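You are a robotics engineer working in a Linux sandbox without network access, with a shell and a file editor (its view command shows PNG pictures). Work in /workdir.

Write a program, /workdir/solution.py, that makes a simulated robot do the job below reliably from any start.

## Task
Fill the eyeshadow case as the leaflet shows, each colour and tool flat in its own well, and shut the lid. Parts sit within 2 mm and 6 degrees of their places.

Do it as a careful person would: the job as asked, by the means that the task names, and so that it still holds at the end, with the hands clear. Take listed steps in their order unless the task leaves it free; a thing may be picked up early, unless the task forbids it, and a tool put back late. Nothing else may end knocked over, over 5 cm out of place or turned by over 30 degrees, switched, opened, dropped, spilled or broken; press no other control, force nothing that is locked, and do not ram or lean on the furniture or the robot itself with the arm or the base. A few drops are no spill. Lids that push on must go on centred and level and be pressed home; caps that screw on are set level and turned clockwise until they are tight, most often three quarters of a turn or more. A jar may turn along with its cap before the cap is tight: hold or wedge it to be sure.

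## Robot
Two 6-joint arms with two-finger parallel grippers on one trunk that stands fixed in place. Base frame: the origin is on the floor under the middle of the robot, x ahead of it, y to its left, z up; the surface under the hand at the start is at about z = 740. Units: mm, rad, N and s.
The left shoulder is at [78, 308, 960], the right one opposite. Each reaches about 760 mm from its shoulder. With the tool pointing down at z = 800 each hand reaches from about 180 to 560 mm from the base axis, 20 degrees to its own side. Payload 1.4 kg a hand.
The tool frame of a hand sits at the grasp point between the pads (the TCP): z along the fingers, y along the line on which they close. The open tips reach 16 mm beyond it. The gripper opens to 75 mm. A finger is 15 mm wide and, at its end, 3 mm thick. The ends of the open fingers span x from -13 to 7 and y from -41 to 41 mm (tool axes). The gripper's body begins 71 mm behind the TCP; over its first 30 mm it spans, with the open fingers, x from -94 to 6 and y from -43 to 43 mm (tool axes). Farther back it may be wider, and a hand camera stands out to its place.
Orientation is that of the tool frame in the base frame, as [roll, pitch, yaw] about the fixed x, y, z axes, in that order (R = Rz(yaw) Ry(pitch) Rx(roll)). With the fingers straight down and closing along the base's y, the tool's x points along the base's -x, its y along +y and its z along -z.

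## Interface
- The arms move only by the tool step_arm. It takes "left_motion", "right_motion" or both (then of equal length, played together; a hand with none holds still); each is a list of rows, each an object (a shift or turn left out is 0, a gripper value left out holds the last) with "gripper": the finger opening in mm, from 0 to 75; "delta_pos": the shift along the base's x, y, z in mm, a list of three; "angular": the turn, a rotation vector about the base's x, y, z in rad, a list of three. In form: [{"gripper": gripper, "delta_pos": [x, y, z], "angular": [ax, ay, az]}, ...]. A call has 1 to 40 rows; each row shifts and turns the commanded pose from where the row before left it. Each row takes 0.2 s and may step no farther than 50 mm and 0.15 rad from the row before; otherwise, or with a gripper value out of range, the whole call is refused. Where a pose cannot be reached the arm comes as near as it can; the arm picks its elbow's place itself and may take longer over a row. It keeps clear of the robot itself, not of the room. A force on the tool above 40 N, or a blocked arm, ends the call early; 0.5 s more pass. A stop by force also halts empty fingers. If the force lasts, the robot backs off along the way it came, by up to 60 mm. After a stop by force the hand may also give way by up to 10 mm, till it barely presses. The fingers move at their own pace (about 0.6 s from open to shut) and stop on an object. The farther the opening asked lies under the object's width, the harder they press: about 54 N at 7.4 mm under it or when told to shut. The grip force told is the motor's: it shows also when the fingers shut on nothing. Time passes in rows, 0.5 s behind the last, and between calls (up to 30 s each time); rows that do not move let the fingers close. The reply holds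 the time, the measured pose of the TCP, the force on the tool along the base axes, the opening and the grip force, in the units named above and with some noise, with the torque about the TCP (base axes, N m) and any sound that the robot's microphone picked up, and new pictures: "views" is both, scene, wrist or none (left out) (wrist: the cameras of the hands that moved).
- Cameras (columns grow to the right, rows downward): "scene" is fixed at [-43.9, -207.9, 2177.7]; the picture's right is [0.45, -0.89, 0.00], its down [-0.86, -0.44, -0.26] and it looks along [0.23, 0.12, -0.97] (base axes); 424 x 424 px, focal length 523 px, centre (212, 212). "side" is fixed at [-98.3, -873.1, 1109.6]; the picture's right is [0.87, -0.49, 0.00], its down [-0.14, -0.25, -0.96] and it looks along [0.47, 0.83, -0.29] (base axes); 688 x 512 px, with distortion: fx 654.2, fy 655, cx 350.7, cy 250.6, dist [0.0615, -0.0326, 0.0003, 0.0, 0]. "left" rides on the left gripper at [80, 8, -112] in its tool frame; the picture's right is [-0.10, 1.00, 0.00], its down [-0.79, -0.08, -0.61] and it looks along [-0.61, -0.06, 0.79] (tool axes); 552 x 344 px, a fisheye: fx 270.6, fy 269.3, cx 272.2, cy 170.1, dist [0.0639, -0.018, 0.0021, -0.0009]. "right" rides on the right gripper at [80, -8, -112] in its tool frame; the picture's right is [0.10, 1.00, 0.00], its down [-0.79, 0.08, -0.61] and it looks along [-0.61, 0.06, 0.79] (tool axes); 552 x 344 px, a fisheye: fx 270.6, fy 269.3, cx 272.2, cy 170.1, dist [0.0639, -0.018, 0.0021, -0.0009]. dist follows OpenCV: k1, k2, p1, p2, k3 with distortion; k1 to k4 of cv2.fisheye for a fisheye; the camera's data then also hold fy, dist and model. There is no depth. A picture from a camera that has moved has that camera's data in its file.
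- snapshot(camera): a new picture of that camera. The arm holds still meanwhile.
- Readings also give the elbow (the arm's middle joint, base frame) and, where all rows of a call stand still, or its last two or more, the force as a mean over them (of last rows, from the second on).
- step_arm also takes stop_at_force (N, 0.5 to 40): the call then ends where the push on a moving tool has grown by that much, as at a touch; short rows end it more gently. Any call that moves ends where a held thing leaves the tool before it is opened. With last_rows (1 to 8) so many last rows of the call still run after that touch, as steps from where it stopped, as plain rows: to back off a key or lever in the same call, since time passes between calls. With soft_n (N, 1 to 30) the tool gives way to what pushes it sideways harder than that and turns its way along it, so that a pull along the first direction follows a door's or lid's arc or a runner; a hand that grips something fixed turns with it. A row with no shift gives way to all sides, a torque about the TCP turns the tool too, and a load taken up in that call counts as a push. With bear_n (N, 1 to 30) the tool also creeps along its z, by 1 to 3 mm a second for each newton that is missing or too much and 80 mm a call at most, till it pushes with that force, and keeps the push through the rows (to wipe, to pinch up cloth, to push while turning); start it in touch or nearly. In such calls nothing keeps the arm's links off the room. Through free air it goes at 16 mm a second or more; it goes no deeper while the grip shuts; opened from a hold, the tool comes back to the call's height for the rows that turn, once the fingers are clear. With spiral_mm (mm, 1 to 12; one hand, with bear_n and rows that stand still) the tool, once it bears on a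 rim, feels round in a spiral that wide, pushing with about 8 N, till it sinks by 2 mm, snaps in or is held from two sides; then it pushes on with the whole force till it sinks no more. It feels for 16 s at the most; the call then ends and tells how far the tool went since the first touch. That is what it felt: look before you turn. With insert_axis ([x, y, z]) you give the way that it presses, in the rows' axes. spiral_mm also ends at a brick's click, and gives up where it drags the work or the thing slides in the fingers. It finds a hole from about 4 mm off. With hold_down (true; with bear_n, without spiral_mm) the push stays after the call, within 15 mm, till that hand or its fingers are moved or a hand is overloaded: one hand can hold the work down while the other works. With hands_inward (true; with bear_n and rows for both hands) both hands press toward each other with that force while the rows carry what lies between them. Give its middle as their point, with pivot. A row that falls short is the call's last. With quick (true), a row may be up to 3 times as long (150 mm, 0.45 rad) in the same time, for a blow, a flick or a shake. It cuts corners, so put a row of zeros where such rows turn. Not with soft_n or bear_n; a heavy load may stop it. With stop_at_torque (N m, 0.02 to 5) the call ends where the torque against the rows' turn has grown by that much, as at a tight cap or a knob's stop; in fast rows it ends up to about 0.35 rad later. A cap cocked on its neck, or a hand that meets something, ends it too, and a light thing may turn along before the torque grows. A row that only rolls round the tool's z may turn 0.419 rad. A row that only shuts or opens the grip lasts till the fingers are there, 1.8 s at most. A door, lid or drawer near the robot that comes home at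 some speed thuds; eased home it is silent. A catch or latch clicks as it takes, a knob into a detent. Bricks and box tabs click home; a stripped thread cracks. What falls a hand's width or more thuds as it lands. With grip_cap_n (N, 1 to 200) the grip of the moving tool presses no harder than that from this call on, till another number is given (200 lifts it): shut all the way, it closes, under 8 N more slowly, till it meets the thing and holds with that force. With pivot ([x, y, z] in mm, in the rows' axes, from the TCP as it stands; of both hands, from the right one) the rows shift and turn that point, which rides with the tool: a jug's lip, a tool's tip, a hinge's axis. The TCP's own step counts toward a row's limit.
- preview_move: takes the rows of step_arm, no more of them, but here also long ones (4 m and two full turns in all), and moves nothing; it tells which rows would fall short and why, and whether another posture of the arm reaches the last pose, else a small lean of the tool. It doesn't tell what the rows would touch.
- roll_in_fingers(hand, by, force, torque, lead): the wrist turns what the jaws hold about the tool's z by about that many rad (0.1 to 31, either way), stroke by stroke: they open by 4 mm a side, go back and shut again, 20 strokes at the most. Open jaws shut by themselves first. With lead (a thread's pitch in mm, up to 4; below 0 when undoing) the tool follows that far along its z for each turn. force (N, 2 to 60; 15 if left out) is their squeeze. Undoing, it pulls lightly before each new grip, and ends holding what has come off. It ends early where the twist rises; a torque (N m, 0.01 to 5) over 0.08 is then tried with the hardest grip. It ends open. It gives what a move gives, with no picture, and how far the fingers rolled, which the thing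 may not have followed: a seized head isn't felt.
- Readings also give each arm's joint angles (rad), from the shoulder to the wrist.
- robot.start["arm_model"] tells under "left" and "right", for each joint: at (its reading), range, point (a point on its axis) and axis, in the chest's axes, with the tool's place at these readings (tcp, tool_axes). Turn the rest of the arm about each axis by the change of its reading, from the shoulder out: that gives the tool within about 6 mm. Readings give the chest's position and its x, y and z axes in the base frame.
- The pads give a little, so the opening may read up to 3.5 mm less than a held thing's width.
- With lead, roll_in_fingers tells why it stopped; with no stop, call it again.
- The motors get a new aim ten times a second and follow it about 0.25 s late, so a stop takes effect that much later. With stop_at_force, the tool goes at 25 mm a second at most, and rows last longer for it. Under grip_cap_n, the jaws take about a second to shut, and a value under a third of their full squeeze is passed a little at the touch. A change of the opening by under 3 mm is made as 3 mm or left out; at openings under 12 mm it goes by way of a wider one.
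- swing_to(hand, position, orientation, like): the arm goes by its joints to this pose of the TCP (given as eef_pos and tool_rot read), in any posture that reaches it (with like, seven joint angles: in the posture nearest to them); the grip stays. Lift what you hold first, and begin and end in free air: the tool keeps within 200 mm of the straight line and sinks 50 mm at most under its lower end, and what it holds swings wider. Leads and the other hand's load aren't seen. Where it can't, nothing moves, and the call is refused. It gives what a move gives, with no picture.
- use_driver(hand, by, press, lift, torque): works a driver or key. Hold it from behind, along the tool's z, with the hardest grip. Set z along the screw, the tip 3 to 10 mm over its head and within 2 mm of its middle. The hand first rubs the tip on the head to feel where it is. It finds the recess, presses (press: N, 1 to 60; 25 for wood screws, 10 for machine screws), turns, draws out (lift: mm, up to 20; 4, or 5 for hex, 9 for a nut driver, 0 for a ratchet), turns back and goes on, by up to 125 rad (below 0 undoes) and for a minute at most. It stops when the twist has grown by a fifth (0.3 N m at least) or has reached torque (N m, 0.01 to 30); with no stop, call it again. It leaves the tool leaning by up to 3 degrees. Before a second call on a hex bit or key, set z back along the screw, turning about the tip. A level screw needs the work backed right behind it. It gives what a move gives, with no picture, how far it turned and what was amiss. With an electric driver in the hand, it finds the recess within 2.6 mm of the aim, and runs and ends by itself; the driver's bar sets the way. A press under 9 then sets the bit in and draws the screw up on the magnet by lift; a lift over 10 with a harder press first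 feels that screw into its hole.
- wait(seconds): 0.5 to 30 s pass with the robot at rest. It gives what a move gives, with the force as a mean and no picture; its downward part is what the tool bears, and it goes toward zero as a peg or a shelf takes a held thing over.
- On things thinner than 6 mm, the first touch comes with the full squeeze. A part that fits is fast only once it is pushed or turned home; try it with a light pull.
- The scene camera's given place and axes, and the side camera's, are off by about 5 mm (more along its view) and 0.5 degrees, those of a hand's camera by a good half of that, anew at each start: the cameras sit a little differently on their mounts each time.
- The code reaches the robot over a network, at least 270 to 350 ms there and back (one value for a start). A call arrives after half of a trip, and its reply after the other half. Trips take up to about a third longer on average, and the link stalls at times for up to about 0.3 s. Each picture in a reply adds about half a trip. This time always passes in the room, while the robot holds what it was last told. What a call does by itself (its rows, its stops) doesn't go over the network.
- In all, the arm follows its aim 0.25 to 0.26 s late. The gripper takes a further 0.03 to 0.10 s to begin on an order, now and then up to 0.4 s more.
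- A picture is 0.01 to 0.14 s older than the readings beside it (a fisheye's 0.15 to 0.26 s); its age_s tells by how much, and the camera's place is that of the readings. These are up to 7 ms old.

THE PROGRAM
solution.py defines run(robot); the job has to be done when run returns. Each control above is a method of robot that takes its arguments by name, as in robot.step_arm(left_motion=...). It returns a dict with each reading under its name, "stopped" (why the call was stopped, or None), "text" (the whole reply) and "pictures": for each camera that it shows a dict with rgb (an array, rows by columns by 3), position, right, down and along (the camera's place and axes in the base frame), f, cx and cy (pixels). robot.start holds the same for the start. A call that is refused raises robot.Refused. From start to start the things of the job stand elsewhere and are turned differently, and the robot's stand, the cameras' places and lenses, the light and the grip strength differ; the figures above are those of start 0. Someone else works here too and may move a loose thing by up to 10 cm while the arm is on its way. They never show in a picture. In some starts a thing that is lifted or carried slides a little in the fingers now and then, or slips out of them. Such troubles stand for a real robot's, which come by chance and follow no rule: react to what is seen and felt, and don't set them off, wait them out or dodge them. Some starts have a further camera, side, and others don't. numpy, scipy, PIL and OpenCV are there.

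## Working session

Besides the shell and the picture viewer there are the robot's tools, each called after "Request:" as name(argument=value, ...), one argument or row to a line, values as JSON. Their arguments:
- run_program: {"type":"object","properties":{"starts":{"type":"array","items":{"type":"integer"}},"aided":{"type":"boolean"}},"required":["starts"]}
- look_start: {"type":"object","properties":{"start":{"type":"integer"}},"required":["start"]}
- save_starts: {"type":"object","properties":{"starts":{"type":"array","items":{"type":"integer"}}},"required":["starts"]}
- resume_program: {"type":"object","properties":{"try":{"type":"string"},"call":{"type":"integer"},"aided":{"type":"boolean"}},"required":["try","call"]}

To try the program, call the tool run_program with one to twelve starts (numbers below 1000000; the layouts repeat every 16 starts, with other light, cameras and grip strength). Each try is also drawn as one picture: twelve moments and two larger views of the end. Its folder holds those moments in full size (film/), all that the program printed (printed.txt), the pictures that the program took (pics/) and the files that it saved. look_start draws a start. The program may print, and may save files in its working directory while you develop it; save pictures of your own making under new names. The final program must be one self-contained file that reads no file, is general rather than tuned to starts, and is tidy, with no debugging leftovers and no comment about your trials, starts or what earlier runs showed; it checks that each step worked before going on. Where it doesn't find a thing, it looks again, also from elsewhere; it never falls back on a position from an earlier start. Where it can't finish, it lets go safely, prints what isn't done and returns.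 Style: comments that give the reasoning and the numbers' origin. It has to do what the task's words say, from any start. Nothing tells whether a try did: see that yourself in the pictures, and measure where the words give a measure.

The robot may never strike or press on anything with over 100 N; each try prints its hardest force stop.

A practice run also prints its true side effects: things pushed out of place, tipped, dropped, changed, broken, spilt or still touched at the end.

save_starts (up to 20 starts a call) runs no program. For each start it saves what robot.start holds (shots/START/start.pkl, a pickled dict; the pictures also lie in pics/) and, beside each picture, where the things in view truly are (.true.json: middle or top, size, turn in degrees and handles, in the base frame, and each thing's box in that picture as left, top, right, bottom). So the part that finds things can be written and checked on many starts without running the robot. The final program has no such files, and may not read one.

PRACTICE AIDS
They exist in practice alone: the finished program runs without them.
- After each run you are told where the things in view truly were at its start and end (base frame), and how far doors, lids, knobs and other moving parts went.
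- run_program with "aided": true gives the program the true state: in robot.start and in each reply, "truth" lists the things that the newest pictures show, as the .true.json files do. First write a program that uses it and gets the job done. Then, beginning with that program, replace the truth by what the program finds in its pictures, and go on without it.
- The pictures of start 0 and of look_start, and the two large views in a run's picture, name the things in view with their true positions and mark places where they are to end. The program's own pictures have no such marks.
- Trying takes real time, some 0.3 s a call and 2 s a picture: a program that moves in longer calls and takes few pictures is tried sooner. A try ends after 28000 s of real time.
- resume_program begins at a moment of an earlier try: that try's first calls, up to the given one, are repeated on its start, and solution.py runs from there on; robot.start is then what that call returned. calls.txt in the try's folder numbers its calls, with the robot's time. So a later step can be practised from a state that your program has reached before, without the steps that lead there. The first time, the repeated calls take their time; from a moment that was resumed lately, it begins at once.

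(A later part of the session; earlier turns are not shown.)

Request:
run_program(
  starts=[81,82,83,84,86,87,89,90,91,93,94,95],
  aided=true,
)

```text
start 81: the program ran to its end; ended at 2273 s after 832 calls; force stops 0; side effects: none; picture: runs/019_start81/film.png
truly, at the start (base frame, mm): white eyeshadow pan middle [409.0, 74.0, 756.0], turned -85.0 degrees; yellow eyeshadow pan middle [537.0, 190.0, 756.0], turned 63.0 degrees; orange eyeshadow pan middle [412.0, 239.0, 751.0], turned -77.0 degrees; red eyeshadow pan middle [473.0, 132.0, 756.0], turned -11.0 degrees; pink eyeshadow pan middle [585.0, 236.0, 752.0], turned -179.0 degrees; purple eyeshadow pan middle [700.0, 130.0, 745.0], turned 60.0 degrees; green eyeshadow pan middle [473.0, 74.0, 756.0], turned 26.0 degrees; teal eyeshadow pan middle [293.0, 79.0, 756.0], turned 80.0 degrees; blue eyeshadow pan middle [338.0, 240.0, 751.0], turned 105.0 degrees; grey eyeshadow pan middle [589.0, 52.0, 756.0], turned -122.0 degrees; brown eyeshadow pan middle [363.0, 194.0, 756.0], turned -105.0 degrees; black eyeshadow pan middle [290.0, 128.0, 756.0], turned 22.0 degrees; deep pearl pan middle [424.0, -288.0, 756.0], turned -67.0 degrees; deep champagne pan middle [415.0, -457.0, 752.0], turned -177.0 degrees; deep rose pan middle [421.0, -364.0, 756.0], turned -177.0 degrees; deep bronze pan middle [269.0, -287.0, 754.0], turned 91.0 degrees
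truly, at the end (base frame, mm): white eyeshadow pan middle [403.0, -5.0, 760.0], turned -110.0 degrees; yellow eyeshadow pan middle [402.0, -46.0, 760.0], turned -46.0 degrees; orange eyeshadow pan middle [402.0, -88.0, 760.0], turned 157.0 degrees; red eyeshadow pan middle [401.0, -130.0, 760.0], turned -41.0 degrees; pink eyeshadow pan middle [401.0, -172.0, 760.0], turned 13.0 degrees; purple eyeshadow pan middle [400.0, -214.0, 760.0], turned -46.0 degrees; green eyeshadow pan middle [359.0, -4.0, 760.0], turned -28.0 degrees; teal eyeshadow pan middle [360.0, -46.0, 760.0], turned 75.0 degrees; blue eyeshadow pan middle [359.0, -88.0, 760.0], turned 114.0 degrees; grey eyeshadow pan middle [358.0, -130.0, 760.0], turned -168.0 degrees; brown eyeshadow pan middle [358.0, -172.0, 760.0], turned -123.0 degrees; black eyeshadow pan middle [357.0, -214.0, 760.0], turned -56.0 degrees; deep pearl pan middle [446.0, -15.0, 760.0], turned -91.0 degrees; deep champagne pan middle [445.0, -78.0, 760.0], turned -91.0 degrees; deep rose pan middle [444.0, -141.0, 760.0], turned -91.0 degrees; deep bronze pan middle [443.0, -205.0, 760.0], turned 90.0 degrees
no hand can take the bronze
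The case is filled and shut.

start 82: the program ran to its end; ended at 2945 s after 1171 calls; force stops 0; side effects: none; picture: runs/019_start82/film.png
truly, at the start (base frame, mm): white eyeshadow pan middle [603.0, 341.0, 750.0], turned 63.0 degrees; yellow eyeshadow pan middle [759.0, 239.0, 745.0], turned 172.0 degrees; orange eyeshadow pan middle [505.0, 337.0, 752.0], turned -97.0 degrees; red eyeshadow pan middle [348.0, 259.0, 756.0], turned -107.0 degrees; pink eyeshadow pan middle [520.0, 173.0, 756.0], turned 110.0 degrees; purple eyeshadow pan middle [641.0, 157.0, 756.0], turned -179.0 degrees; green eyeshadow pan middle [323.0, 167.0, 752.0], turned 165.0 degrees; teal eyeshadow pan middle [513.0, 239.0, 756.0], turned 62.0 degrees; blue eyeshadow pan middle [439.0, 329.0, 756.0], turned -113.0 degrees; grey eyeshadow pan middle [628.0, 209.0, 756.0], turned 43.0 degrees; brown eyeshadow pan middle [406.0, 270.0, 756.0], turned -134.0 degrees; black eyeshadow pan middle [459.0, 232.0, 756.0], turned -122.0 degrees; deep pearl pan middle [482.0, -278.0, 756.0], turned 173.0 degrees; deep champagne pan middle [490.0, -331.0, 756.0], turned -11.0 degrees; deep rose pan middle [407.0, -279.0, 756.0], turned 72.0 degrees; deep bronze pan middle [321.0, -23.0, 753.0], turned -180.0 degrees
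truly, at the end (base frame, mm): white eyeshadow pan middle [453.0, 95.0, 760.0], turned -147.0 degrees; yellow eyeshadow pan middle [452.0, 54.0, 760.0], turned 90.0 degrees; orange eyeshadow pan middle [452.0, 11.0, 760.0], turned 174.0 degrees; red eyeshadow pan middle [451.0, -31.0, 760.0], turned -142.0 degrees; pink eyeshadow pan middle [451.0, -73.0, 760.0], turned 80.0 degrees; purple eyeshadow pan middle [450.0, -115.0, 760.0], turned 165.0 degrees; green eyeshadow pan middle [411.0, 96.0, 760.0], turned -176.0 degrees; teal eyeshadow pan middle [409.0, 54.0, 760.0], turned 33.0 degrees; blue eyeshadow pan middle [409.0, 12.0, 760.0], turned -179.0 degrees; grey eyeshadow pan middle [408.0, -30.0, 760.0], turned 8.0 degrees; brown eyeshadow pan middle [408.0, -72.0, 760.0], turned 95.0 degrees; black eyeshadow pan middle [407.0, -114.0, 760.0], turned -163.0 degrees; deep pearl pan middle [496.0, 84.0, 760.0], turned -91.0 degrees; deep champagne pan middle [495.0, 21.0, 760.0], turned 89.0 degrees; deep rose pan middle [494.0, -42.0, 760.0], turned 89.0 degrees; deep bronze pan middle [493.0, -105.0, 760.0], turned -91.0 degrees
the brush does not go into its well
the brush does not go into its well
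the brush does not go into its well
Not done: the lid stays open, since these are not in their wells: brush

start 83: the program ran to its end; ended at 1646 s after 611 calls; force stops 0; side effects: none; picture: runs/019_start83/film.png
truly, at the start (base frame, mm): white eyeshadow pan middle [225.0, 60.0, 753.0], turned 155.0 degrees; yellow eyeshadow pan middle [622.0, 208.0, 745.0], turned -6.0 degrees; orange eyeshadow pan middle [239.0, 178.0, 756.0], turned -39.0 degrees; red eyeshadow pan middle [444.0, 171.0, 756.0], turned -93.0 degrees; pink eyeshadow pan middle [338.0, 183.0, 756.0], turned 20.0 degrees; purple eyeshadow pan middle [484.0, 247.0, 756.0], turned -125.0 degrees; green eyeshadow pan middle [429.0, 236.0, 756.0], turned 46.0 degrees; teal eyeshadow pan middle [421.0, 104.0, 756.0], turned -91.0 degrees; blue eyeshadow pan middle [377.0, 291.0, 753.0], turned 4.0 degrees; grey eyeshadow pan middle [557.0, 249.0, 756.0], turned 128.0 degrees; brown eyeshadow pan middle [303.0, 261.0, 756.0], turned -176.0 degrees; black eyeshadow pan middle [225.0, 288.0, 751.0], turned 6.0 degrees; deep pearl pan middle [255.0, -371.0, 756.0], turned -165.0 degrees; deep champagne pan middle [349.0, -395.0, 756.0], turned 80.0 degrees; deep rose pan middle [238.0, -243.0, 756.0], turned -131.0 degrees; deep bronze pan middle [220.0, -98.0, 753.0], turned -129.0 degrees
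truly, at the end (base frame, mm): white eyeshadow pan middle [351.0, 47.0, 760.0], turned -142.0 degrees; yellow eyeshadow pan middle [350.0, 5.0, 760.0], turned -57.0 degrees; orange eyeshadow pan middle [350.0, -37.0, 760.0], turned -56.0 degrees; red eyeshadow pan middle [350.0, -79.0, 760.0], turned -128.0 degrees; pink eyeshadow pan middle [350.0, -121.0, 760.0], turned -13.0 degrees; purple eyeshadow pan middle [350.0, -163.0, 760.0], turned -177.0 degrees; green eyeshadow pan middle [307.0, 47.0, 760.0], turned 11.0 degrees; teal eyeshadow pan middle [307.0, 5.0, 760.0], turned -46.0 degrees; blue eyeshadow pan middle [308.0, -37.0, 760.0], turned 148.0 degrees; grey eyeshadow pan middle [307.0, -79.0, 760.0], turned 92.0 degrees; brown eyeshadow pan middle [307.0, -121.0, 760.0], turned 135.0 degrees; black eyeshadow pan middle [307.0, -163.0, 760.0], turned -61.0 degrees; deep pearl pan middle [394.0, 36.0, 760.0], turned -91.0 degrees; deep champagne pan middle [393.0, -27.0, 760.0], turned 89.0 degrees; deep rose pan middle [393.0, -90.0, 760.0], turned -90.0 degrees; deep bronze pan middle [392.0, -153.0, 760.0], turned 90.0 degrees
The case is filled and shut.

start 84: the program ran to its end; ended at 1551 s after 608 calls; force stops 0; side effects: none; picture: runs/019_start84/film.png
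truly, at the start (base frame, mm): white eyeshadow pan middle [240.0, 226.0, 756.0], turned -120.0 degrees; yellow eyeshadow pan middle [543.0, 291.0, 756.0], turned -30.0 degrees; orange eyeshadow pan middle [309.0, 252.0, 756.0], turned -35.0 degrees; red eyeshadow pan middle [373.0, 315.0, 756.0], turned -110.0 degrees; pink eyeshadow pan middle [225.0, 152.0, 753.0], turned -86.0 degrees; purple eyeshadow pan middle [463.0, 238.0, 756.0], turned -54.0 degrees; green eyeshadow pan middle [225.0, 308.0, 753.0], turned 50.0 degrees; teal eyeshadow pan middle [325.0, 328.0, 756.0], turned 115.0 degrees; blue eyeshadow pan middle [372.0, 268.0, 756.0], turned -117.0 degrees; grey eyeshadow pan middle [598.0, 264.0, 745.0], turned -164.0 degrees; brown eyeshadow pan middle [352.0, 167.0, 756.0], turned 14.0 degrees; black eyeshadow pan middle [367.0, 215.0, 756.0], turned 46.0 degrees; deep pearl pan middle [236.0, -343.0, 756.0], turned 69.0 degrees; deep champagne pan middle [287.0, -334.0, 756.0], turned -96.0 degrees; deep rose pan middle [403.0, -358.0, 753.0], turned 12.0 degrees; deep bronze pan middle [385.0, -207.0, 756.0], turned -96.0 degrees
truly, at the end (base frame, mm): white eyeshadow pan middle [352.0, 97.0, 760.0], turned -116.0 degrees; yellow eyeshadow pan middle [352.0, 55.0, 760.0], turned -69.0 degrees; orange eyeshadow pan middle [352.0, 13.0, 760.0], turned -89.0 degrees; red eyeshadow pan middle [352.0, -29.0, 760.0], turned 109.0 degrees; pink eyeshadow pan middle [352.0, -71.0, 760.0], turned -86.0 degrees; purple eyeshadow pan middle [352.0, -113.0, 760.0], turned -99.0 degrees; green eyeshadow pan middle [309.0, 97.0, 760.0], turned 76.0 degrees; teal eyeshadow pan middle [309.0, 55.0, 760.0], turned -26.0 degrees; blue eyeshadow pan middle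 [309.0, 13.0, 760.0], turned 156.0 degrees; grey eyeshadow pan middle [309.0, -29.0, 760.0], turned 139.0 degrees; brown eyeshadow pan middle [309.0, -71.0, 760.0], turned -37.0 degrees; black eyeshadow pan middle [309.0, -113.0, 760.0], turned 33.0 degrees; deep pearl pan middle [395.0, 86.0, 760.0], turned 90.0 degrees; deep champagne pan middle [395.0, 23.0, 760.0], turned -90.0 degrees; deep rose pan middle [394.0, -40.0, 760.0], turned -91.0 degrees; deep bronze pan middle [394.0, -103.0, 760.0], turned -90.0 degrees
The case is filled and shut.

start 86: the program ran to its end; ended at 1681 s after 658 calls; force stops 0; side effects: none; picture: runs/019_start86/film.png
truly, at the start (base frame, mm): white eyeshadow pan middle [434.0, 152.0, 756.0], turned 26.0 degrees; yellow eyeshadow pan middle [487.0, 240.0, 756.0], turned 63.0 degrees; orange eyeshadow pan middle [294.0, 249.0, 756.0], turned 148.0 degrees; red eyeshadow pan middle [258.0, 195.0, 756.0], turned 75.0 degrees; pink eyeshadow pan middle [558.0, 276.0, 756.0], turned -137.0 degrees; purple eyeshadow pan middle [552.0, 210.0, 756.0], turned 115.0 degrees; green eyeshadow pan middle [503.0, 289.0, 751.0], turned 51.0 degrees; teal eyeshadow pan middle [222.0, 103.0, 751.0], turned -112.0 degrees; blue eyeshadow pan middle [314.0, 142.0, 756.0], turned -155.0 degrees; grey eyeshadow pan middle [527.0, 116.0, 756.0], turned 27.0 degrees; brown eyeshadow pan middle [360.0, 176.0, 756.0], turned 173.0 degrees; black eyeshadow pan middle [249.0, 278.0, 756.0], turned 89.0 degrees; deep pearl pan middle [350.0, -364.0, 756.0], turned -44.0 degrees; deep champagne pan middle [246.0, -409.0, 752.0], turned -171.0 degrees; deep rose pan middle [246.0, -255.0, 756.0], turned -161.0 degrees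; deep bronze pan middle [275.0, -334.0, 756.0], turned 19.0 degrees
truly, at the end (base frame, mm): white eyeshadow pan middle [352.0, 47.0, 760.0], turned -8.0 degrees; yellow eyeshadow pan middle [351.0, 6.0, 760.0], turned 27.0 degrees; orange eyeshadow pan middle [351.0, -37.0, 760.0], turned 111.0 degrees; red eyeshadow pan middle [351.0, -78.0, 760.0], turned 126.0 degrees; pink eyeshadow pan middle [351.0, -121.0, 760.0], turned 80.0 degrees; purple eyeshadow pan middle [351.0, -163.0, 760.0], turned 112.0 degrees; green eyeshadow pan middle [308.0, 48.0, 760.0], turned -112.0 degrees; teal eyeshadow pan middle [309.0, 6.0, 760.0], turned -127.0 degrees; blue eyeshadow pan middle [308.0, -37.0, 760.0], turned -177.0 degrees; grey eyeshadow pan middle [308.0, -79.0, 760.0], turned -23.0 degrees; brown eyeshadow pan middle [308.0, -120.0, 760.0], turned 139.0 degrees; black eyeshadow pan middle [308.0, -162.0, 760.0], turned 108.0 degrees; deep pearl pan middle [395.0, 37.0, 760.0], turned 89.0 degrees; deep champagne pan middle [394.0, -26.0, 760.0], turned -91.0 degrees; deep rose pan middle [394.0, -89.0, 760.0], turned -90.0 degrees; deep bronze pan middle [393.0, -153.0, 760.0], turned 90.0 degrees
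The case is filled and shut.

start 87: the program ran to its end; ended at 1873 s after 738 calls; force stops 0; side effects: none; picture: runs/019_start87/film.png
truly, at the start (base frame, mm): white eyeshadow pan middle [296.0, 100.0, 756.0], turned -65.0 degrees; yellow eyeshadow pan middle [525.0, 125.0, 756.0], turned -137.0 degrees; orange eyeshadow pan middle [272.0, 52.0, 751.0], turned -68.0 degrees; red eyeshadow pan middle [398.0, 77.0, 756.0], turned 138.0 degrees; pink eyeshadow pan middle [274.0, -2.0, 752.0], turned 105.0 degrees; purple eyeshadow pan middle [537.0, 200.0, 756.0], turned -144.0 degrees; green eyeshadow pan middle [473.0, 74.0, 756.0], turned 26.0 degrees; teal eyeshadow pan middle [275.0, 162.0, 753.0], turned 127.0 degrees; blue eyeshadow pan middle [473.0, 190.0, 756.0], turned -48.0 degrees; grey eyeshadow pan middle [593.0, 119.0, 756.0], turned 29.0 degrees; brown eyeshadow pan middle [294.0, 237.0, 752.0], turned 153.0 degrees; black eyeshadow pan middle [370.0, 225.0, 756.0], turned -150.0 degrees; deep pearl pan middle [340.0, -340.0, 756.0], turned -80.0 degrees; deep champagne pan middle [322.0, -416.0, 756.0], turned -105.0 degrees; deep rose pan middle [274.0, -97.0, 754.0], turned 104.0 degrees; deep bronze pan middle [401.0, -290.0, 756.0], turned -56.0 degrees
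truly, at the end (base frame, mm): white eyeshadow pan middle [402.0, -3.0, 760.0], turned -66.0 degrees; yellow eyeshadow pan middle [401.0, -45.0, 760.0], turned -89.0 degrees; orange eyeshadow pan middle [401.0, -87.0, 760.0], turned -22.0 degrees; red eyeshadow pan middle [401.0, -129.0, 760.0], turned 119.0 degrees; pink eyeshadow pan middle [400.0, -171.0, 760.0], turned 142.0 degrees; purple eyeshadow pan middle [400.0, -213.0, 760.0], turned -163.0 degrees; green eyeshadow pan middle [358.0, -2.0, 760.0], turned 8.0 degrees; teal eyeshadow pan middle [358.0, -45.0, 760.0], turned -159.0 degrees; blue eyeshadow pan middle [358.0, -86.0, 760.0], turned -177.0 degrees; grey eyeshadow pan middle [357.0, -128.0, 760.0], turned -25.0 degrees; brown eyeshadow pan middle [358.0, -171.0, 760.0], turned -168.0 degrees; black eyeshadow pan middle [357.0, -212.0, 760.0], turned 102.0 degrees; deep pearl pan middle [444.0, -13.0, 760.0], turned 90.0 degrees; deep champagne pan middle [444.0, -77.0, 760.0], turned -91.0 degrees; deep rose pan middle [443.0, -140.0, 760.0], turned 90.0 degrees; deep bronze pan middle [443.0, -203.0, 760.0], turned -90.0 degrees
The case is filled and shut.

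start 89: the program ran to its end; ended at 2061 s after 798 calls; force stops 0; side effects: none; picture: runs/019_start89/film.png
truly, at the start (base frame, mm): white eyeshadow pan middle [409.0, 74.0, 756.0], turned -85.0 degrees; yellow eyeshadow pan middle [683.0, 174.0, 745.0], turned -12.0 degrees; orange eyeshadow pan middle [504.0, 228.0, 756.0], turned -158.0 degrees; red eyeshadow pan middle [292.0, 167.0, 756.0], turned 142.0 degrees; pink eyeshadow pan middle [412.0, 224.0, 756.0], turned -162.0 degrees; purple eyeshadow pan middle [621.0, 212.0, 750.0], turned 72.0 degrees; green eyeshadow pan middle [473.0, 74.0, 756.0], turned 26.0 degrees; teal eyeshadow pan middle [344.0, 225.0, 756.0], turned -75.0 degrees; blue eyeshadow pan middle [464.0, 126.0, 756.0], turned -70.0 degrees; grey eyeshadow pan middle [592.0, 139.0, 756.0], turned 92.0 degrees; brown eyeshadow pan middle [269.0, 49.0, 751.0], turned 132.0 degrees; black eyeshadow pan middle [333.0, 66.0, 756.0], turned -110.0 degrees; deep pearl pan middle [277.0, -319.0, 755.0], turned -5.0 degrees; deep champagne pan middle [394.0, -461.0, 753.0], turned 119.0 degrees; deep rose pan middle [342.0, -379.0, 756.0], turned -74.0 degrees; deep bronze pan middle [275.0, -452.0, 754.0], turned 41.0 degrees
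truly, at the end (base frame, mm): white eyeshadow pan middle [401.0, -4.0, 760.0], turned -64.0 degrees; yellow eyeshadow pan middle [401.0, -46.0, 760.0], turned 28.0 degrees; orange eyeshadow pan middle [401.0, -87.0, 760.0], turned 162.0 degrees; red eyeshadow pan middle [401.0, -130.0, 760.0], turned 149.0 degrees; pink eyeshadow pan middle [400.0, -171.0, 760.0], turned 167.0 degrees; purple eyeshadow pan middle [401.0, -214.0, 760.0], turned 8.0 degrees; green eyeshadow pan middle [358.0, -3.0, 760.0], turned 28.0 degrees; teal eyeshadow pan middle [358.0, -45.0, 760.0], turned -153.0 degrees; blue eyeshadow pan middle [358.0, -87.0, 760.0], turned 170.0 degrees; grey eyeshadow pan middle [358.0, -129.0, 760.0], turned 54.0 degrees; brown eyeshadow pan middle [358.0, -171.0, 760.0], turned -139.0 degrees; black eyeshadow pan middle [357.0, -213.0, 760.0], turned -167.0 degrees; deep pearl pan middle [444.0, -14.0, 760.0], turned 90.0 degrees; deep champagne pan middle [444.0, -77.0, 760.0], turned -90.0 degrees; deep rose pan middle [443.0, -140.0, 760.0], turned 90.0 degrees; deep bronze pan middle [444.0, -203.0, 760.0], turned 90.0 degrees
The case is filled and shut.

start 90: the program ran to its end; ended at 2460 s after 894 calls; force stops 0; side effects: none; picture: runs/019_start90/film.png
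truly, at the start (base frame, mm): white eyeshadow pan middle [374.0, 237.0, 751.0], turned 88.0 degrees; yellow eyeshadow pan middle [691.0, 83.0, 756.0], turned -31.0 degrees; orange eyeshadow pan middle [370.0, 61.0, 753.0], turned -93.0 degrees; red eyeshadow pan middle [533.0, 239.0, 751.0], turned 92.0 degrees; pink eyeshadow pan middle [370.0, 189.0, 754.0], turned -90.0 degrees; purple eyeshadow pan middle [746.0, 201.0, 745.0], turned -125.0 degrees; green eyeshadow pan middle [510.0, 124.0, 756.0], turned -103.0 degrees; teal eyeshadow pan middle [562.0, 95.0, 756.0], turned 41.0 degrees; blue eyeshadow pan middle [460.0, 114.0, 756.0], turned 95.0 degrees; grey eyeshadow pan middle [620.0, 95.0, 756.0], turned -91.0 degrees; brown eyeshadow pan middle [453.0, 241.0, 750.0], turned 104.0 degrees; black eyeshadow pan middle [353.0, 111.0, 744.0], turned 82.0 degrees; deep pearl pan middle [464.0, -513.0, 744.0], turned 0.0 degrees; deep champagne pan middle [580.0, -432.0, 756.0], turned 168.0 degrees; deep rose pan middle [389.0, -381.0, 756.0], turned -101.0 degrees; deep bronze pan middle [517.0, -329.0, 756.0], turned 16.0 degrees
truly, at the end (base frame, mm): white eyeshadow pan middle [503.0, -2.0, 760.0], turned 103.0 degrees; yellow eyeshadow pan middle [502.0, -44.0, 760.0], turned -50.0 degrees; orange eyeshadow pan middle [502.0, -86.0, 760.0], turned -172.0 degrees; red eyeshadow pan middle [501.0, -128.0, 760.0], turned 6.0 degrees; pink eyeshadow pan middle [500.0, -170.0, 760.0], turned 71.0 degrees; purple eyeshadow pan middle [500.0, -212.0, 760.0], turned 65.0 degrees; green eyeshadow pan middle [459.0, -1.0, 760.0], turned -120.0 degrees; teal eyeshadow pan middle [459.0, -43.0, 760.0], turned 82.0 degrees; blue eyeshadow pan middle [459.0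, -86.0, 760.0], turned 76.0 degrees; grey eyeshadow pan middle [458.0, -127.0, 760.0], turned -128.0 degrees; brown eyeshadow pan middle [458.0, -169.0, 760.0], turned 53.0 degrees; black eyeshadow pan middle [457.0, -212.0, 760.0], turned -174.0 degrees; deep pearl pan middle [545.0, -13.0, 760.0], turned 89.0 degrees; deep champagne pan middle [544.0, -76.0, 760.0], turned -90.0 degrees; deep rose pan middle [544.0, -139.0, 760.0], turned -91.0 degrees; deep bronze pan middle [543.0, -202.0, 760.0], turned 89.0 degrees
The case is filled and shut.

start 91: the program ran to its end; ended at 1510 s after 581 calls; force stops 0; side effects: none; picture: runs/019_start91/film.png
truly, at the start (base frame, mm): white eyeshadow pan middle [334.0, 369.0, 756.0], turned 76.0 degrees; yellow eyeshadow pan middle [619.0, 269.0, 756.0], turned 5.0 degrees; orange eyeshadow pan middle [354.0, 305.0, 756.0], turned -107.0 degrees; red eyeshadow pan middle [433.0, 387.0, 752.0], turned 164.0 degrees; pink eyeshadow pan middle [407.0, 284.0, 756.0], turned -121.0 degrees; purple eyeshadow pan middle [642.0, 207.0, 756.0], turned 6.0 degrees; green eyeshadow pan middle [523.0, 224.0, 756.0], turned 26.0 degrees; teal eyeshadow pan middle [380.0, 359.0, 756.0], turned 1.0 degrees; blue eyeshadow pan middle [456.0, 226.0, 756.0], turned 70.0 degrees; grey eyeshadow pan middle [735.0, 278.0, 745.0], turned -124.0 degrees; brown eyeshadow pan middle [360.0, 212.0, 756.0], turned -137.0 degrees; black eyeshadow pan middle [456.0, 332.0, 756.0], turned 47.0 degrees; deep pearl pan middle [543.0, -288.0, 756.0], turned -142.0 degrees; deep champagne pan middle [357.0, -255.0, 756.0], turned -39.0 degrees; deep rose pan middle [360.0, -175.0, 756.0], turned 143.0 degrees; deep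 bronze pan middle [438.0, -248.0, 756.0], turned 159.0 degrees
truly, at the end (base frame, mm): white eyeshadow pan middle [452.0, 147.0, 760.0], turned 37.0 degrees; yellow eyeshadow pan middle [451.0, 105.0, 760.0], turned -19.0 degrees; orange eyeshadow pan middle [451.0, 63.0, 760.0], turned -160.0 degrees; red eyeshadow pan middle [450.0, 21.0, 760.0], turned 136.0 degrees; pink eyeshadow pan middle [450.0, -21.0, 760.0], turned -160.0 degrees; purple eyeshadow pan middle [450.0, -63.0, 760.0], turned 14.0 degrees; green eyeshadow pan middle [409.0, 148.0, 760.0], turned 0.0 degrees; teal eyeshadow pan middle [408.0, 106.0, 760.0], turned -41.0 degrees; blue eyeshadow pan middle [408.0, 63.0, 760.0], turned 25.0 degrees; grey eyeshadow pan middle [408.0, 22.0, 760.0], turned -164.0 degrees; brown eyeshadow pan middle [407.0, -21.0, 760.0], turned -164.0 degrees; black eyeshadow pan middle [407.0, -63.0, 760.0], turned -6.0 degrees; deep pearl pan middle [495.0, 136.0, 760.0], turned -90.0 degrees; deep champagne pan middle [494.0, 73.0, 760.0], turned 90.0 degrees; deep rose pan middle [494.0, 10.0, 760.0], turned 89.0 degrees; deep bronze pan middle [493.0, -53.0, 760.0], turned -91.0 degrees
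The case is filled and shut.

start 93: the program ran to its end; ended at 1975 s after 751 calls; force stops 0; side effects: none; picture: runs/019_start93/film.png
truly, at the start (base frame, mm): white eyeshadow pan middle [459.0, 24.0, 756.0], turned -85.0 degrees; yellow eyeshadow pan middle [627.0, 141.0, 756.0], turned -108.0 degrees; orange eyeshadow pan middle [346.0, 148.0, 756.0], turned -130.0 degrees; red eyeshadow pan middle [493.0, 151.0, 756.0], turned 13.0 degrees; pink eyeshadow pan middle [402.0, 85.0, 756.0], turned -147.0 degrees; purple eyeshadow pan middle [621.0, 27.0, 756.0], turned 83.0 degrees; green eyeshadow pan middle [518.0, 76.0, 756.0], turned 112.0 degrees; teal eyeshadow pan middle [402.0, 155.0, 756.0], turned -51.0 degrees; blue eyeshadow pan middle [549.0, 189.0, 751.0], turned -178.0 degrees; grey eyeshadow pan middle [722.0, 96.0, 745.0], turned 52.0 degrees; brown eyeshadow pan middle [407.0, 38.0, 756.0], turned -89.0 degrees; black eyeshadow pan middle [347.0, 65.0, 756.0], turned -102.0 degrees; deep pearl pan middle [427.0, -441.0, 756.0], turned -161.0 degrees; deep champagne pan middle [389.0, -503.0, 755.0], turned 168.0 degrees; deep rose pan middle [331.0, -437.0, 756.0], turned 2.0 degrees; deep bronze pan middle [469.0, -339.0, 756.0], turned -135.0 degrees
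truly, at the end (base frame, mm): white eyeshadow pan middle [450.0, -20.0, 760.0], turned -85.0 degrees; yellow eyeshadow pan middle [456.0, -61.0, 760.0], turned -129.0 degrees; orange eyeshadow pan middle [462.0, -103.0, 760.0], turned -167.0 degrees; red eyeshadow pan middle [468.0, -145.0, 760.0], turned -29.0 degrees; pink eyeshadow pan middle [474.0, -186.0, 760.0], turned -176.0 degrees; purple eyeshadow pan middle [480.0, -227.0, 760.0], turned 73.0 degrees; green eyeshadow pan middle [407.0, -26.0, 760.0], turned 121.0 degrees; teal eyeshadow pan middle [414.0, -67.0, 760.0], turned -69.0 degrees; blue eyeshadow pan middle [420.0, -109.0, 760.0], turned 50.0 degrees; grey eyeshadow pan middle [425.0, -150.0, 760.0], turned -30.0 degrees; brown eyeshadow pan middle [431.0, -192.0, 760.0], turned -113.0 degrees; black eyeshadow pan middle [438.0, -233.0, 760.0], turned -139.0 degrees; deep pearl pan middle [494.0, -24.0, 760.0], turned -82.0 degrees; deep champagne pan middle [503.0, -86.0, 760.0], turned -82.0 degrees; deep rose pan middle [512.0, -149.0, 760.0], turned 98.0 degrees; deep bronze pan middle [521.0, -211.0, 760.0], turned -82.0 degrees
The case is filled and shut.

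start 94: the program ran to its end; ended at 3062 s after 1228 calls; force stops 0; side effects: none; picture: runs/019_start94/film.png
truly, at the start (base frame, mm): white eyeshadow pan middle [478.0, 213.0, 756.0], turned -41.0 degrees; yellow eyeshadow pan middle [524.0, 115.0, 756.0], turned -170.0 degrees; orange eyeshadow pan middle [281.0, -79.0, 756.0], turned -18.0 degrees; red eyeshadow pan middle [270.0, 14.0, 753.0], turned 85.0 degrees; pink eyeshadow pan middle [357.0, 182.0, 756.0], turned -67.0 degrees; purple eyeshadow pan middle [504.0, 64.0, 756.0], turned -75.0 degrees; green eyeshadow pan middle [275.0, -177.0, 753.0], turned -167.0 degrees; teal eyeshadow pan middle [305.0, 240.0, 753.0], turned -177.0 degrees; blue eyeshadow pan middle [292.0, 76.0, 756.0], turned -61.0 degrees; grey eyeshadow pan middle [643.0, 167.0, 745.0], turned 29.0 degrees; brown eyeshadow pan middle [423.0, 124.0, 756.0], turned -26.0 degrees; black eyeshadow pan middle [536.0, 236.0, 752.0], turned 1.0 degrees; deep pearl pan middle [381.0, -424.0, 756.0], turned 138.0 degrees; deep champagne pan middle [269.0, -253.0, 753.0], turned 125.0 degrees; deep rose pan middle [473.0, -424.0, 756.0], turned -35.0 degrees; deep bronze pan middle [328.0, -323.0, 756.0], turned 101.0 degrees
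truly, at the end (base frame, mm): white eyeshadow pan middle [401.0, -3.0, 760.0], turned -101.0 degrees; yellow eyeshadow pan middle [401.0, -45.0, 760.0], turned 97.0 degrees; orange eyeshadow pan middle [401.0, -87.0, 760.0], turned -16.0 degrees; red eyeshadow pan middle [401.0, -130.0, 760.0], turned -176.0 degrees; pink eyeshadow pan middle [401.0, -172.0, 760.0], turned -99.0 degrees; purple eyeshadow pan middle [402.0, -214.0, 760.0], turned -121.0 degrees; green eyeshadow pan middle [358.0, -4.0, 760.0], turned 158.0 degrees; teal eyeshadow pan middle [358.0, -46.0, 760.0], turned -14.0 degrees; blue eyeshadow pan middle [358.0, -88.0, 760.0], turned -69.0 degrees; grey eyeshadow pan middle [358.0, -129.0, 760.0], turned -14.0 degrees; brown eyeshadow pan middle [359.0, -172.0, 760.0], turned -58.0 degrees; black eyeshadow pan middle [358.0, -214.0, 760.0], turned 109.0 degrees; deep pearl pan middle [444.0, -14.0, 760.0], turned -90.0 degrees; deep champagne pan middle [444.0, -77.0, 760.0], turned 90.0 degrees; deep rose pan middle [444.0, -140.0, 760.0], turned 90.0 degrees; deep bronze pan middle [445.0, -203.0, 760.0], turned 90.0 degrees
the applicator does not go into its well
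the applicator does not go into its well
the applicator does not go into its well
Not done: the lid stays open, since these are not in their wells: applicator

start 95: the program ran to its end; ended at 1745 s after 676 calls; force stops 0; side effects: none; picture: runs/019_start95/film.png
truly, at the start (base frame, mm): white eyeshadow pan middle [285.0, 167.0, 756.0], turned 96.0 degrees; yellow eyeshadow pan middle [557.0, 214.0, 756.0], turned 57.0 degrees; orange eyeshadow pan middle [222.0, -80.0, 751.0], turned -106.0 degrees; red eyeshadow pan middle [254.0, 260.0, 756.0], turned -90.0 degrees; pink eyeshadow pan middle [406.0, 230.0, 756.0], turned -141.0 degrees; purple eyeshadow pan middle [506.0, 189.0, 756.0], turned -30.0 degrees; green eyeshadow pan middle [345.0, 289.0, 751.0], turned 88.0 degrees; teal eyeshadow pan middle [337.0, 181.0, 756.0], turned -175.0 degrees; blue eyeshadow pan middle [490.0, 289.0, 751.0], turned -112.0 degrees; grey eyeshadow pan middle [540.0, 139.0, 756.0], turned -159.0 degrees; brown eyeshadow pan middle [240.0, 102.0, 756.0], turned -1.0 degrees; black eyeshadow pan middle [234.0, 151.0, 756.0], turned -112.0 degrees; deep pearl pan middle [226.0, -307.0, 755.0], turned -64.0 degrees; deep champagne pan middle [360.0, -270.0, 756.0], turned -4.0 degrees; deep rose pan middle [243.0, -236.0, 756.0], turned 97.0 degrees; deep bronze pan middle [381.0, -406.0, 753.0], turned 172.0 degrees
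truly, at the end (base frame, mm): white eyeshadow pan middle [351.0, 46.0, 760.0], turned 84.0 degrees; yellow eyeshadow pan middle [350.0, 5.0, 760.0], turned 20.0 degrees; orange eyeshadow pan middle [350.0, -38.0, 760.0], turned -117.0 degrees; red eyeshadow pan middle [350.0, -80.0, 760.0], turned 107.0 degrees; pink eyeshadow pan middle [350.0, -122.0, 760.0], turned 173.0 degrees; purple eyeshadow pan middle [350.0, -164.0, 760.0], turned -75.0 degrees; green eyeshadow pan middle [308.0, 47.0, 760.0], turned -21.0 degrees; teal eyeshadow pan middle [308.0, 5.0, 760.0], turned 157.0 degrees; blue eyeshadow pan middle [307.0, -37.0, 760.0], turned 96.0 degrees; grey eyeshadow pan middle [307.0, -79.0, 760.0], turned 162.0 degrees; brown eyeshadow pan middle [307.0, -121.0, 760.0], turned 76.0 degrees; black eyeshadow pan middle [307.0, -163.0, 760.0], turned -47.0 degrees; deep pearl pan middle [393.0, 36.0, 760.0], turned -90.0 degrees; deep champagne pan middle [393.0, -27.0, 760.0], turned 90.0 degrees; deep rose pan middle [393.0, -90.0, 760.0], turned 90.0 degrees; deep bronze pan middle [393.0, -154.0, 760.0], turned -90.0 degrees
no hand can take the pearl
The case is filled and shut.
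```

```bash
cd /workdir; cp -r dev dev_019; python3 dev/an.py 019 82 94 | cut -c1-420
```

```text
appli  108sn |59rtrrCEsd??
brush FAILED 376sn |80r*trCPn |95r*trCPn |112r*trCPn |127r*trrCPn |144r*trCPn |159lSn |168r*trCPn |184r*trCPn |199r*trrrrCPn |218r*trCPn
penci  50sn |233rtrrrCEsd??
pearl  72sn |263rtrrCEsssdd?
champ  136sn |312rtrrCEsd?
rose  74sn |340rtrrCEsdd?
bronz  90sn |364r*rCPn |378rtrrCEsddd?
white  139sn |411l*rCPn |429ltrrrrrCEsd?
grey  43sn |451ltrrCEsd?
yello  300sn |469X*Sn |477l*Sn |488l*tbrrC(NH)n |504X*Sn |516l*tbrrrCPn |534ltrrrCEsddd?
orang  98sn |562l*rCPn |576ltrrCEsdd?
red  44sn |597ltrrCEsd?
pink  50sn |615ltrrCEssdd?
purpl  140sn |637ltrrrrrn |648l*tbrrCPn |666ltrrrrrCEsdd?
green  85sn |692l*rCPn |706ltrrCEsdd?
teal  40sn |727ltrrCEsd?
blue  46sn |745ltrrCEsdd?
brown  53sn |766ltrrCEsddd?
black  46sn |789ltrrCEsd?
brush FAILED 391s????????????????????n |827r*trCPn |843r*trCPn |858r*trCPn |874r*trCPn |889r*trCPn |905r*trCPn |920r*trCPn |936r*trrCPn |952r*trCPn |968r*trrCPn
brush FAILED 371s????????????????????n |1000r*trrCPn |1016r*trCPn |1032r*trrCPn |1048r*trCPn |1064r*trrCPn |1080r*trCPn |1096r*trCPn |1111r*trCPn |1127r*trCPn |1142r*trCPn
1171 2945 END cpu 319.70
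????????????????????
appli FAILED 401sn |59r*trCPn |74r*trrCPn |91r*trCPn |106r*trCPn |122r*trCPn |137r*trCPn |153r*trCPn |168r*trCPn |184r*trCPn |199r*trCPn
brush  63sn |217rtrrCEsdd??
penci  51sn |240rtrrCEsdd??
pearl  44sn |263rtrrCEsd?
champ  126sn |289r*rCPn |308rtrrrCEsddd?
rose  49sn |331rtrrCEssd?
bronz  55sn |356rtrrCEsd?
white  93sn |388ltrrrrCEsd?
grey  79sn |417ltbrrrrCEsd?
yello  52sn |438ltrrCEsddd?
orang  59sn |461rtrrrrCEsdd?
red  365sn |535r*brrrrrn |552l*brrCPn |571l*rCPn |585ltrrrCEsdd?
pink  51sn |607ltrrrCEsdd?
purpl  61sn |628rtrrrrrCEsdd?
green  159sn |655r*rrrrrn |667r*rrrrrn |682r*rrCPn |697rtrrrCEsd?
teal  166sn |735l*brCPn |752ltrrrCEsdd?
blue  47sn |774ltrrCEsdd?
brown  47sn |795ltrrrrCEsd?
black  114sn |820l*rCPn |835rtrrrrCEsdd?
appli FAILED 373s????????????????????n |875r*trCPn |891r*trCPn |906r*trCPn |922r*trCPn |937r*trCPn |953r*trCPn |968r*trCPn |984r*trCPn |999r*trCPn |1015r*trCPn
appli FAILED 410s?????????????????????n |1049r*trrrCPn |1066r*trrrrCPn |1085r*trCPn |1100r*trCPn |1116r*trrCPn |1132r*trrCPn |1149r*trCPn |1164r*trCPn |1180r*trCPn |1195r*trrrCPn
1228 3062 END cpu 321.34
????????????????????
```

```bash
cd /workdir && ls && wc -l dev/*.py
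```

```text
dev
dev_010
dev_013
dev_016
dev_018
dev_019
pics
runs
shots
solution.py
start0
tr.py
v
    32 dev/an.py
    19 dev/an2.py
     6 dev/build.py
    43 dev/cam.py
   107 dev/caseba.py
    55 dev/devtail.py
    21 dev/e_body.py
    32 dev/e_drift.py
     1 dev/e_full.py
    16 dev/e_hard.py
    58 dev/e_lid.py
    65 dev/e_mix.py
     8 dev/e_run.py
    38 dev/e_spiral.py
    15 dev/e_step.py
    21 dev/e_touch.py
     7 dev/ed.py
    49 dev/ex3.py
    19 dev/ex4.py
    27 dev/exh.py
    31 dev/exhead.py
    53 dev/fba.py
    31 dev/fing.py
    32 dev/kfit.py
    30 dev/kin.py
    58 dev/lib.py
    16 dev/mine.py
    14 dev/mine2.py
    14 dev/mine3.py
    25 dev/mine4.py
    11 dev/mkviews.py
    15 dev/mont.py
   237 dev/p1_core.py
   208 dev/p2_model.py
   252 dev/p3_arm.py
   331 dev/p4_pans.py
    71 dev/p5_room.py
   196 dev/p6_move.py
   282 dev/p7_plan.py
   276 dev/p8_find.py
   396 dev/p9_job.py
    21 dev/prof.py
     9 dev/sv.py
    20 dev/t_body.py
    15 dev/t_body2.py
    23 dev/t_body3.py
    19 dev/t_cal.py
    18 dev/t_cal2.py
    14 dev/t_casemove.py
    19 dev/t_col.py
    22 dev/t_far.py
    18 dev/t_joint.py
    16 dev/t_k.py
    25 dev/t_lean.py
    19 dev/t_lid.py
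    21 dev/t_pan.py
    33 dev/t_plan.py
    13 dev/t_ring.py
    16 dev/t_ring2.py
     9 dev/t_rows.py
    23 dev/t_search.py
    24 dev/t_sit.py
    15 dev/t_tmp.py
     9 dev/t_tmp2.py
    13 dev/t_tool.py
    18 dev/t_trim.py
    15 dev/t_v.py
    17 dev/t_wells.py
  3702 total
```

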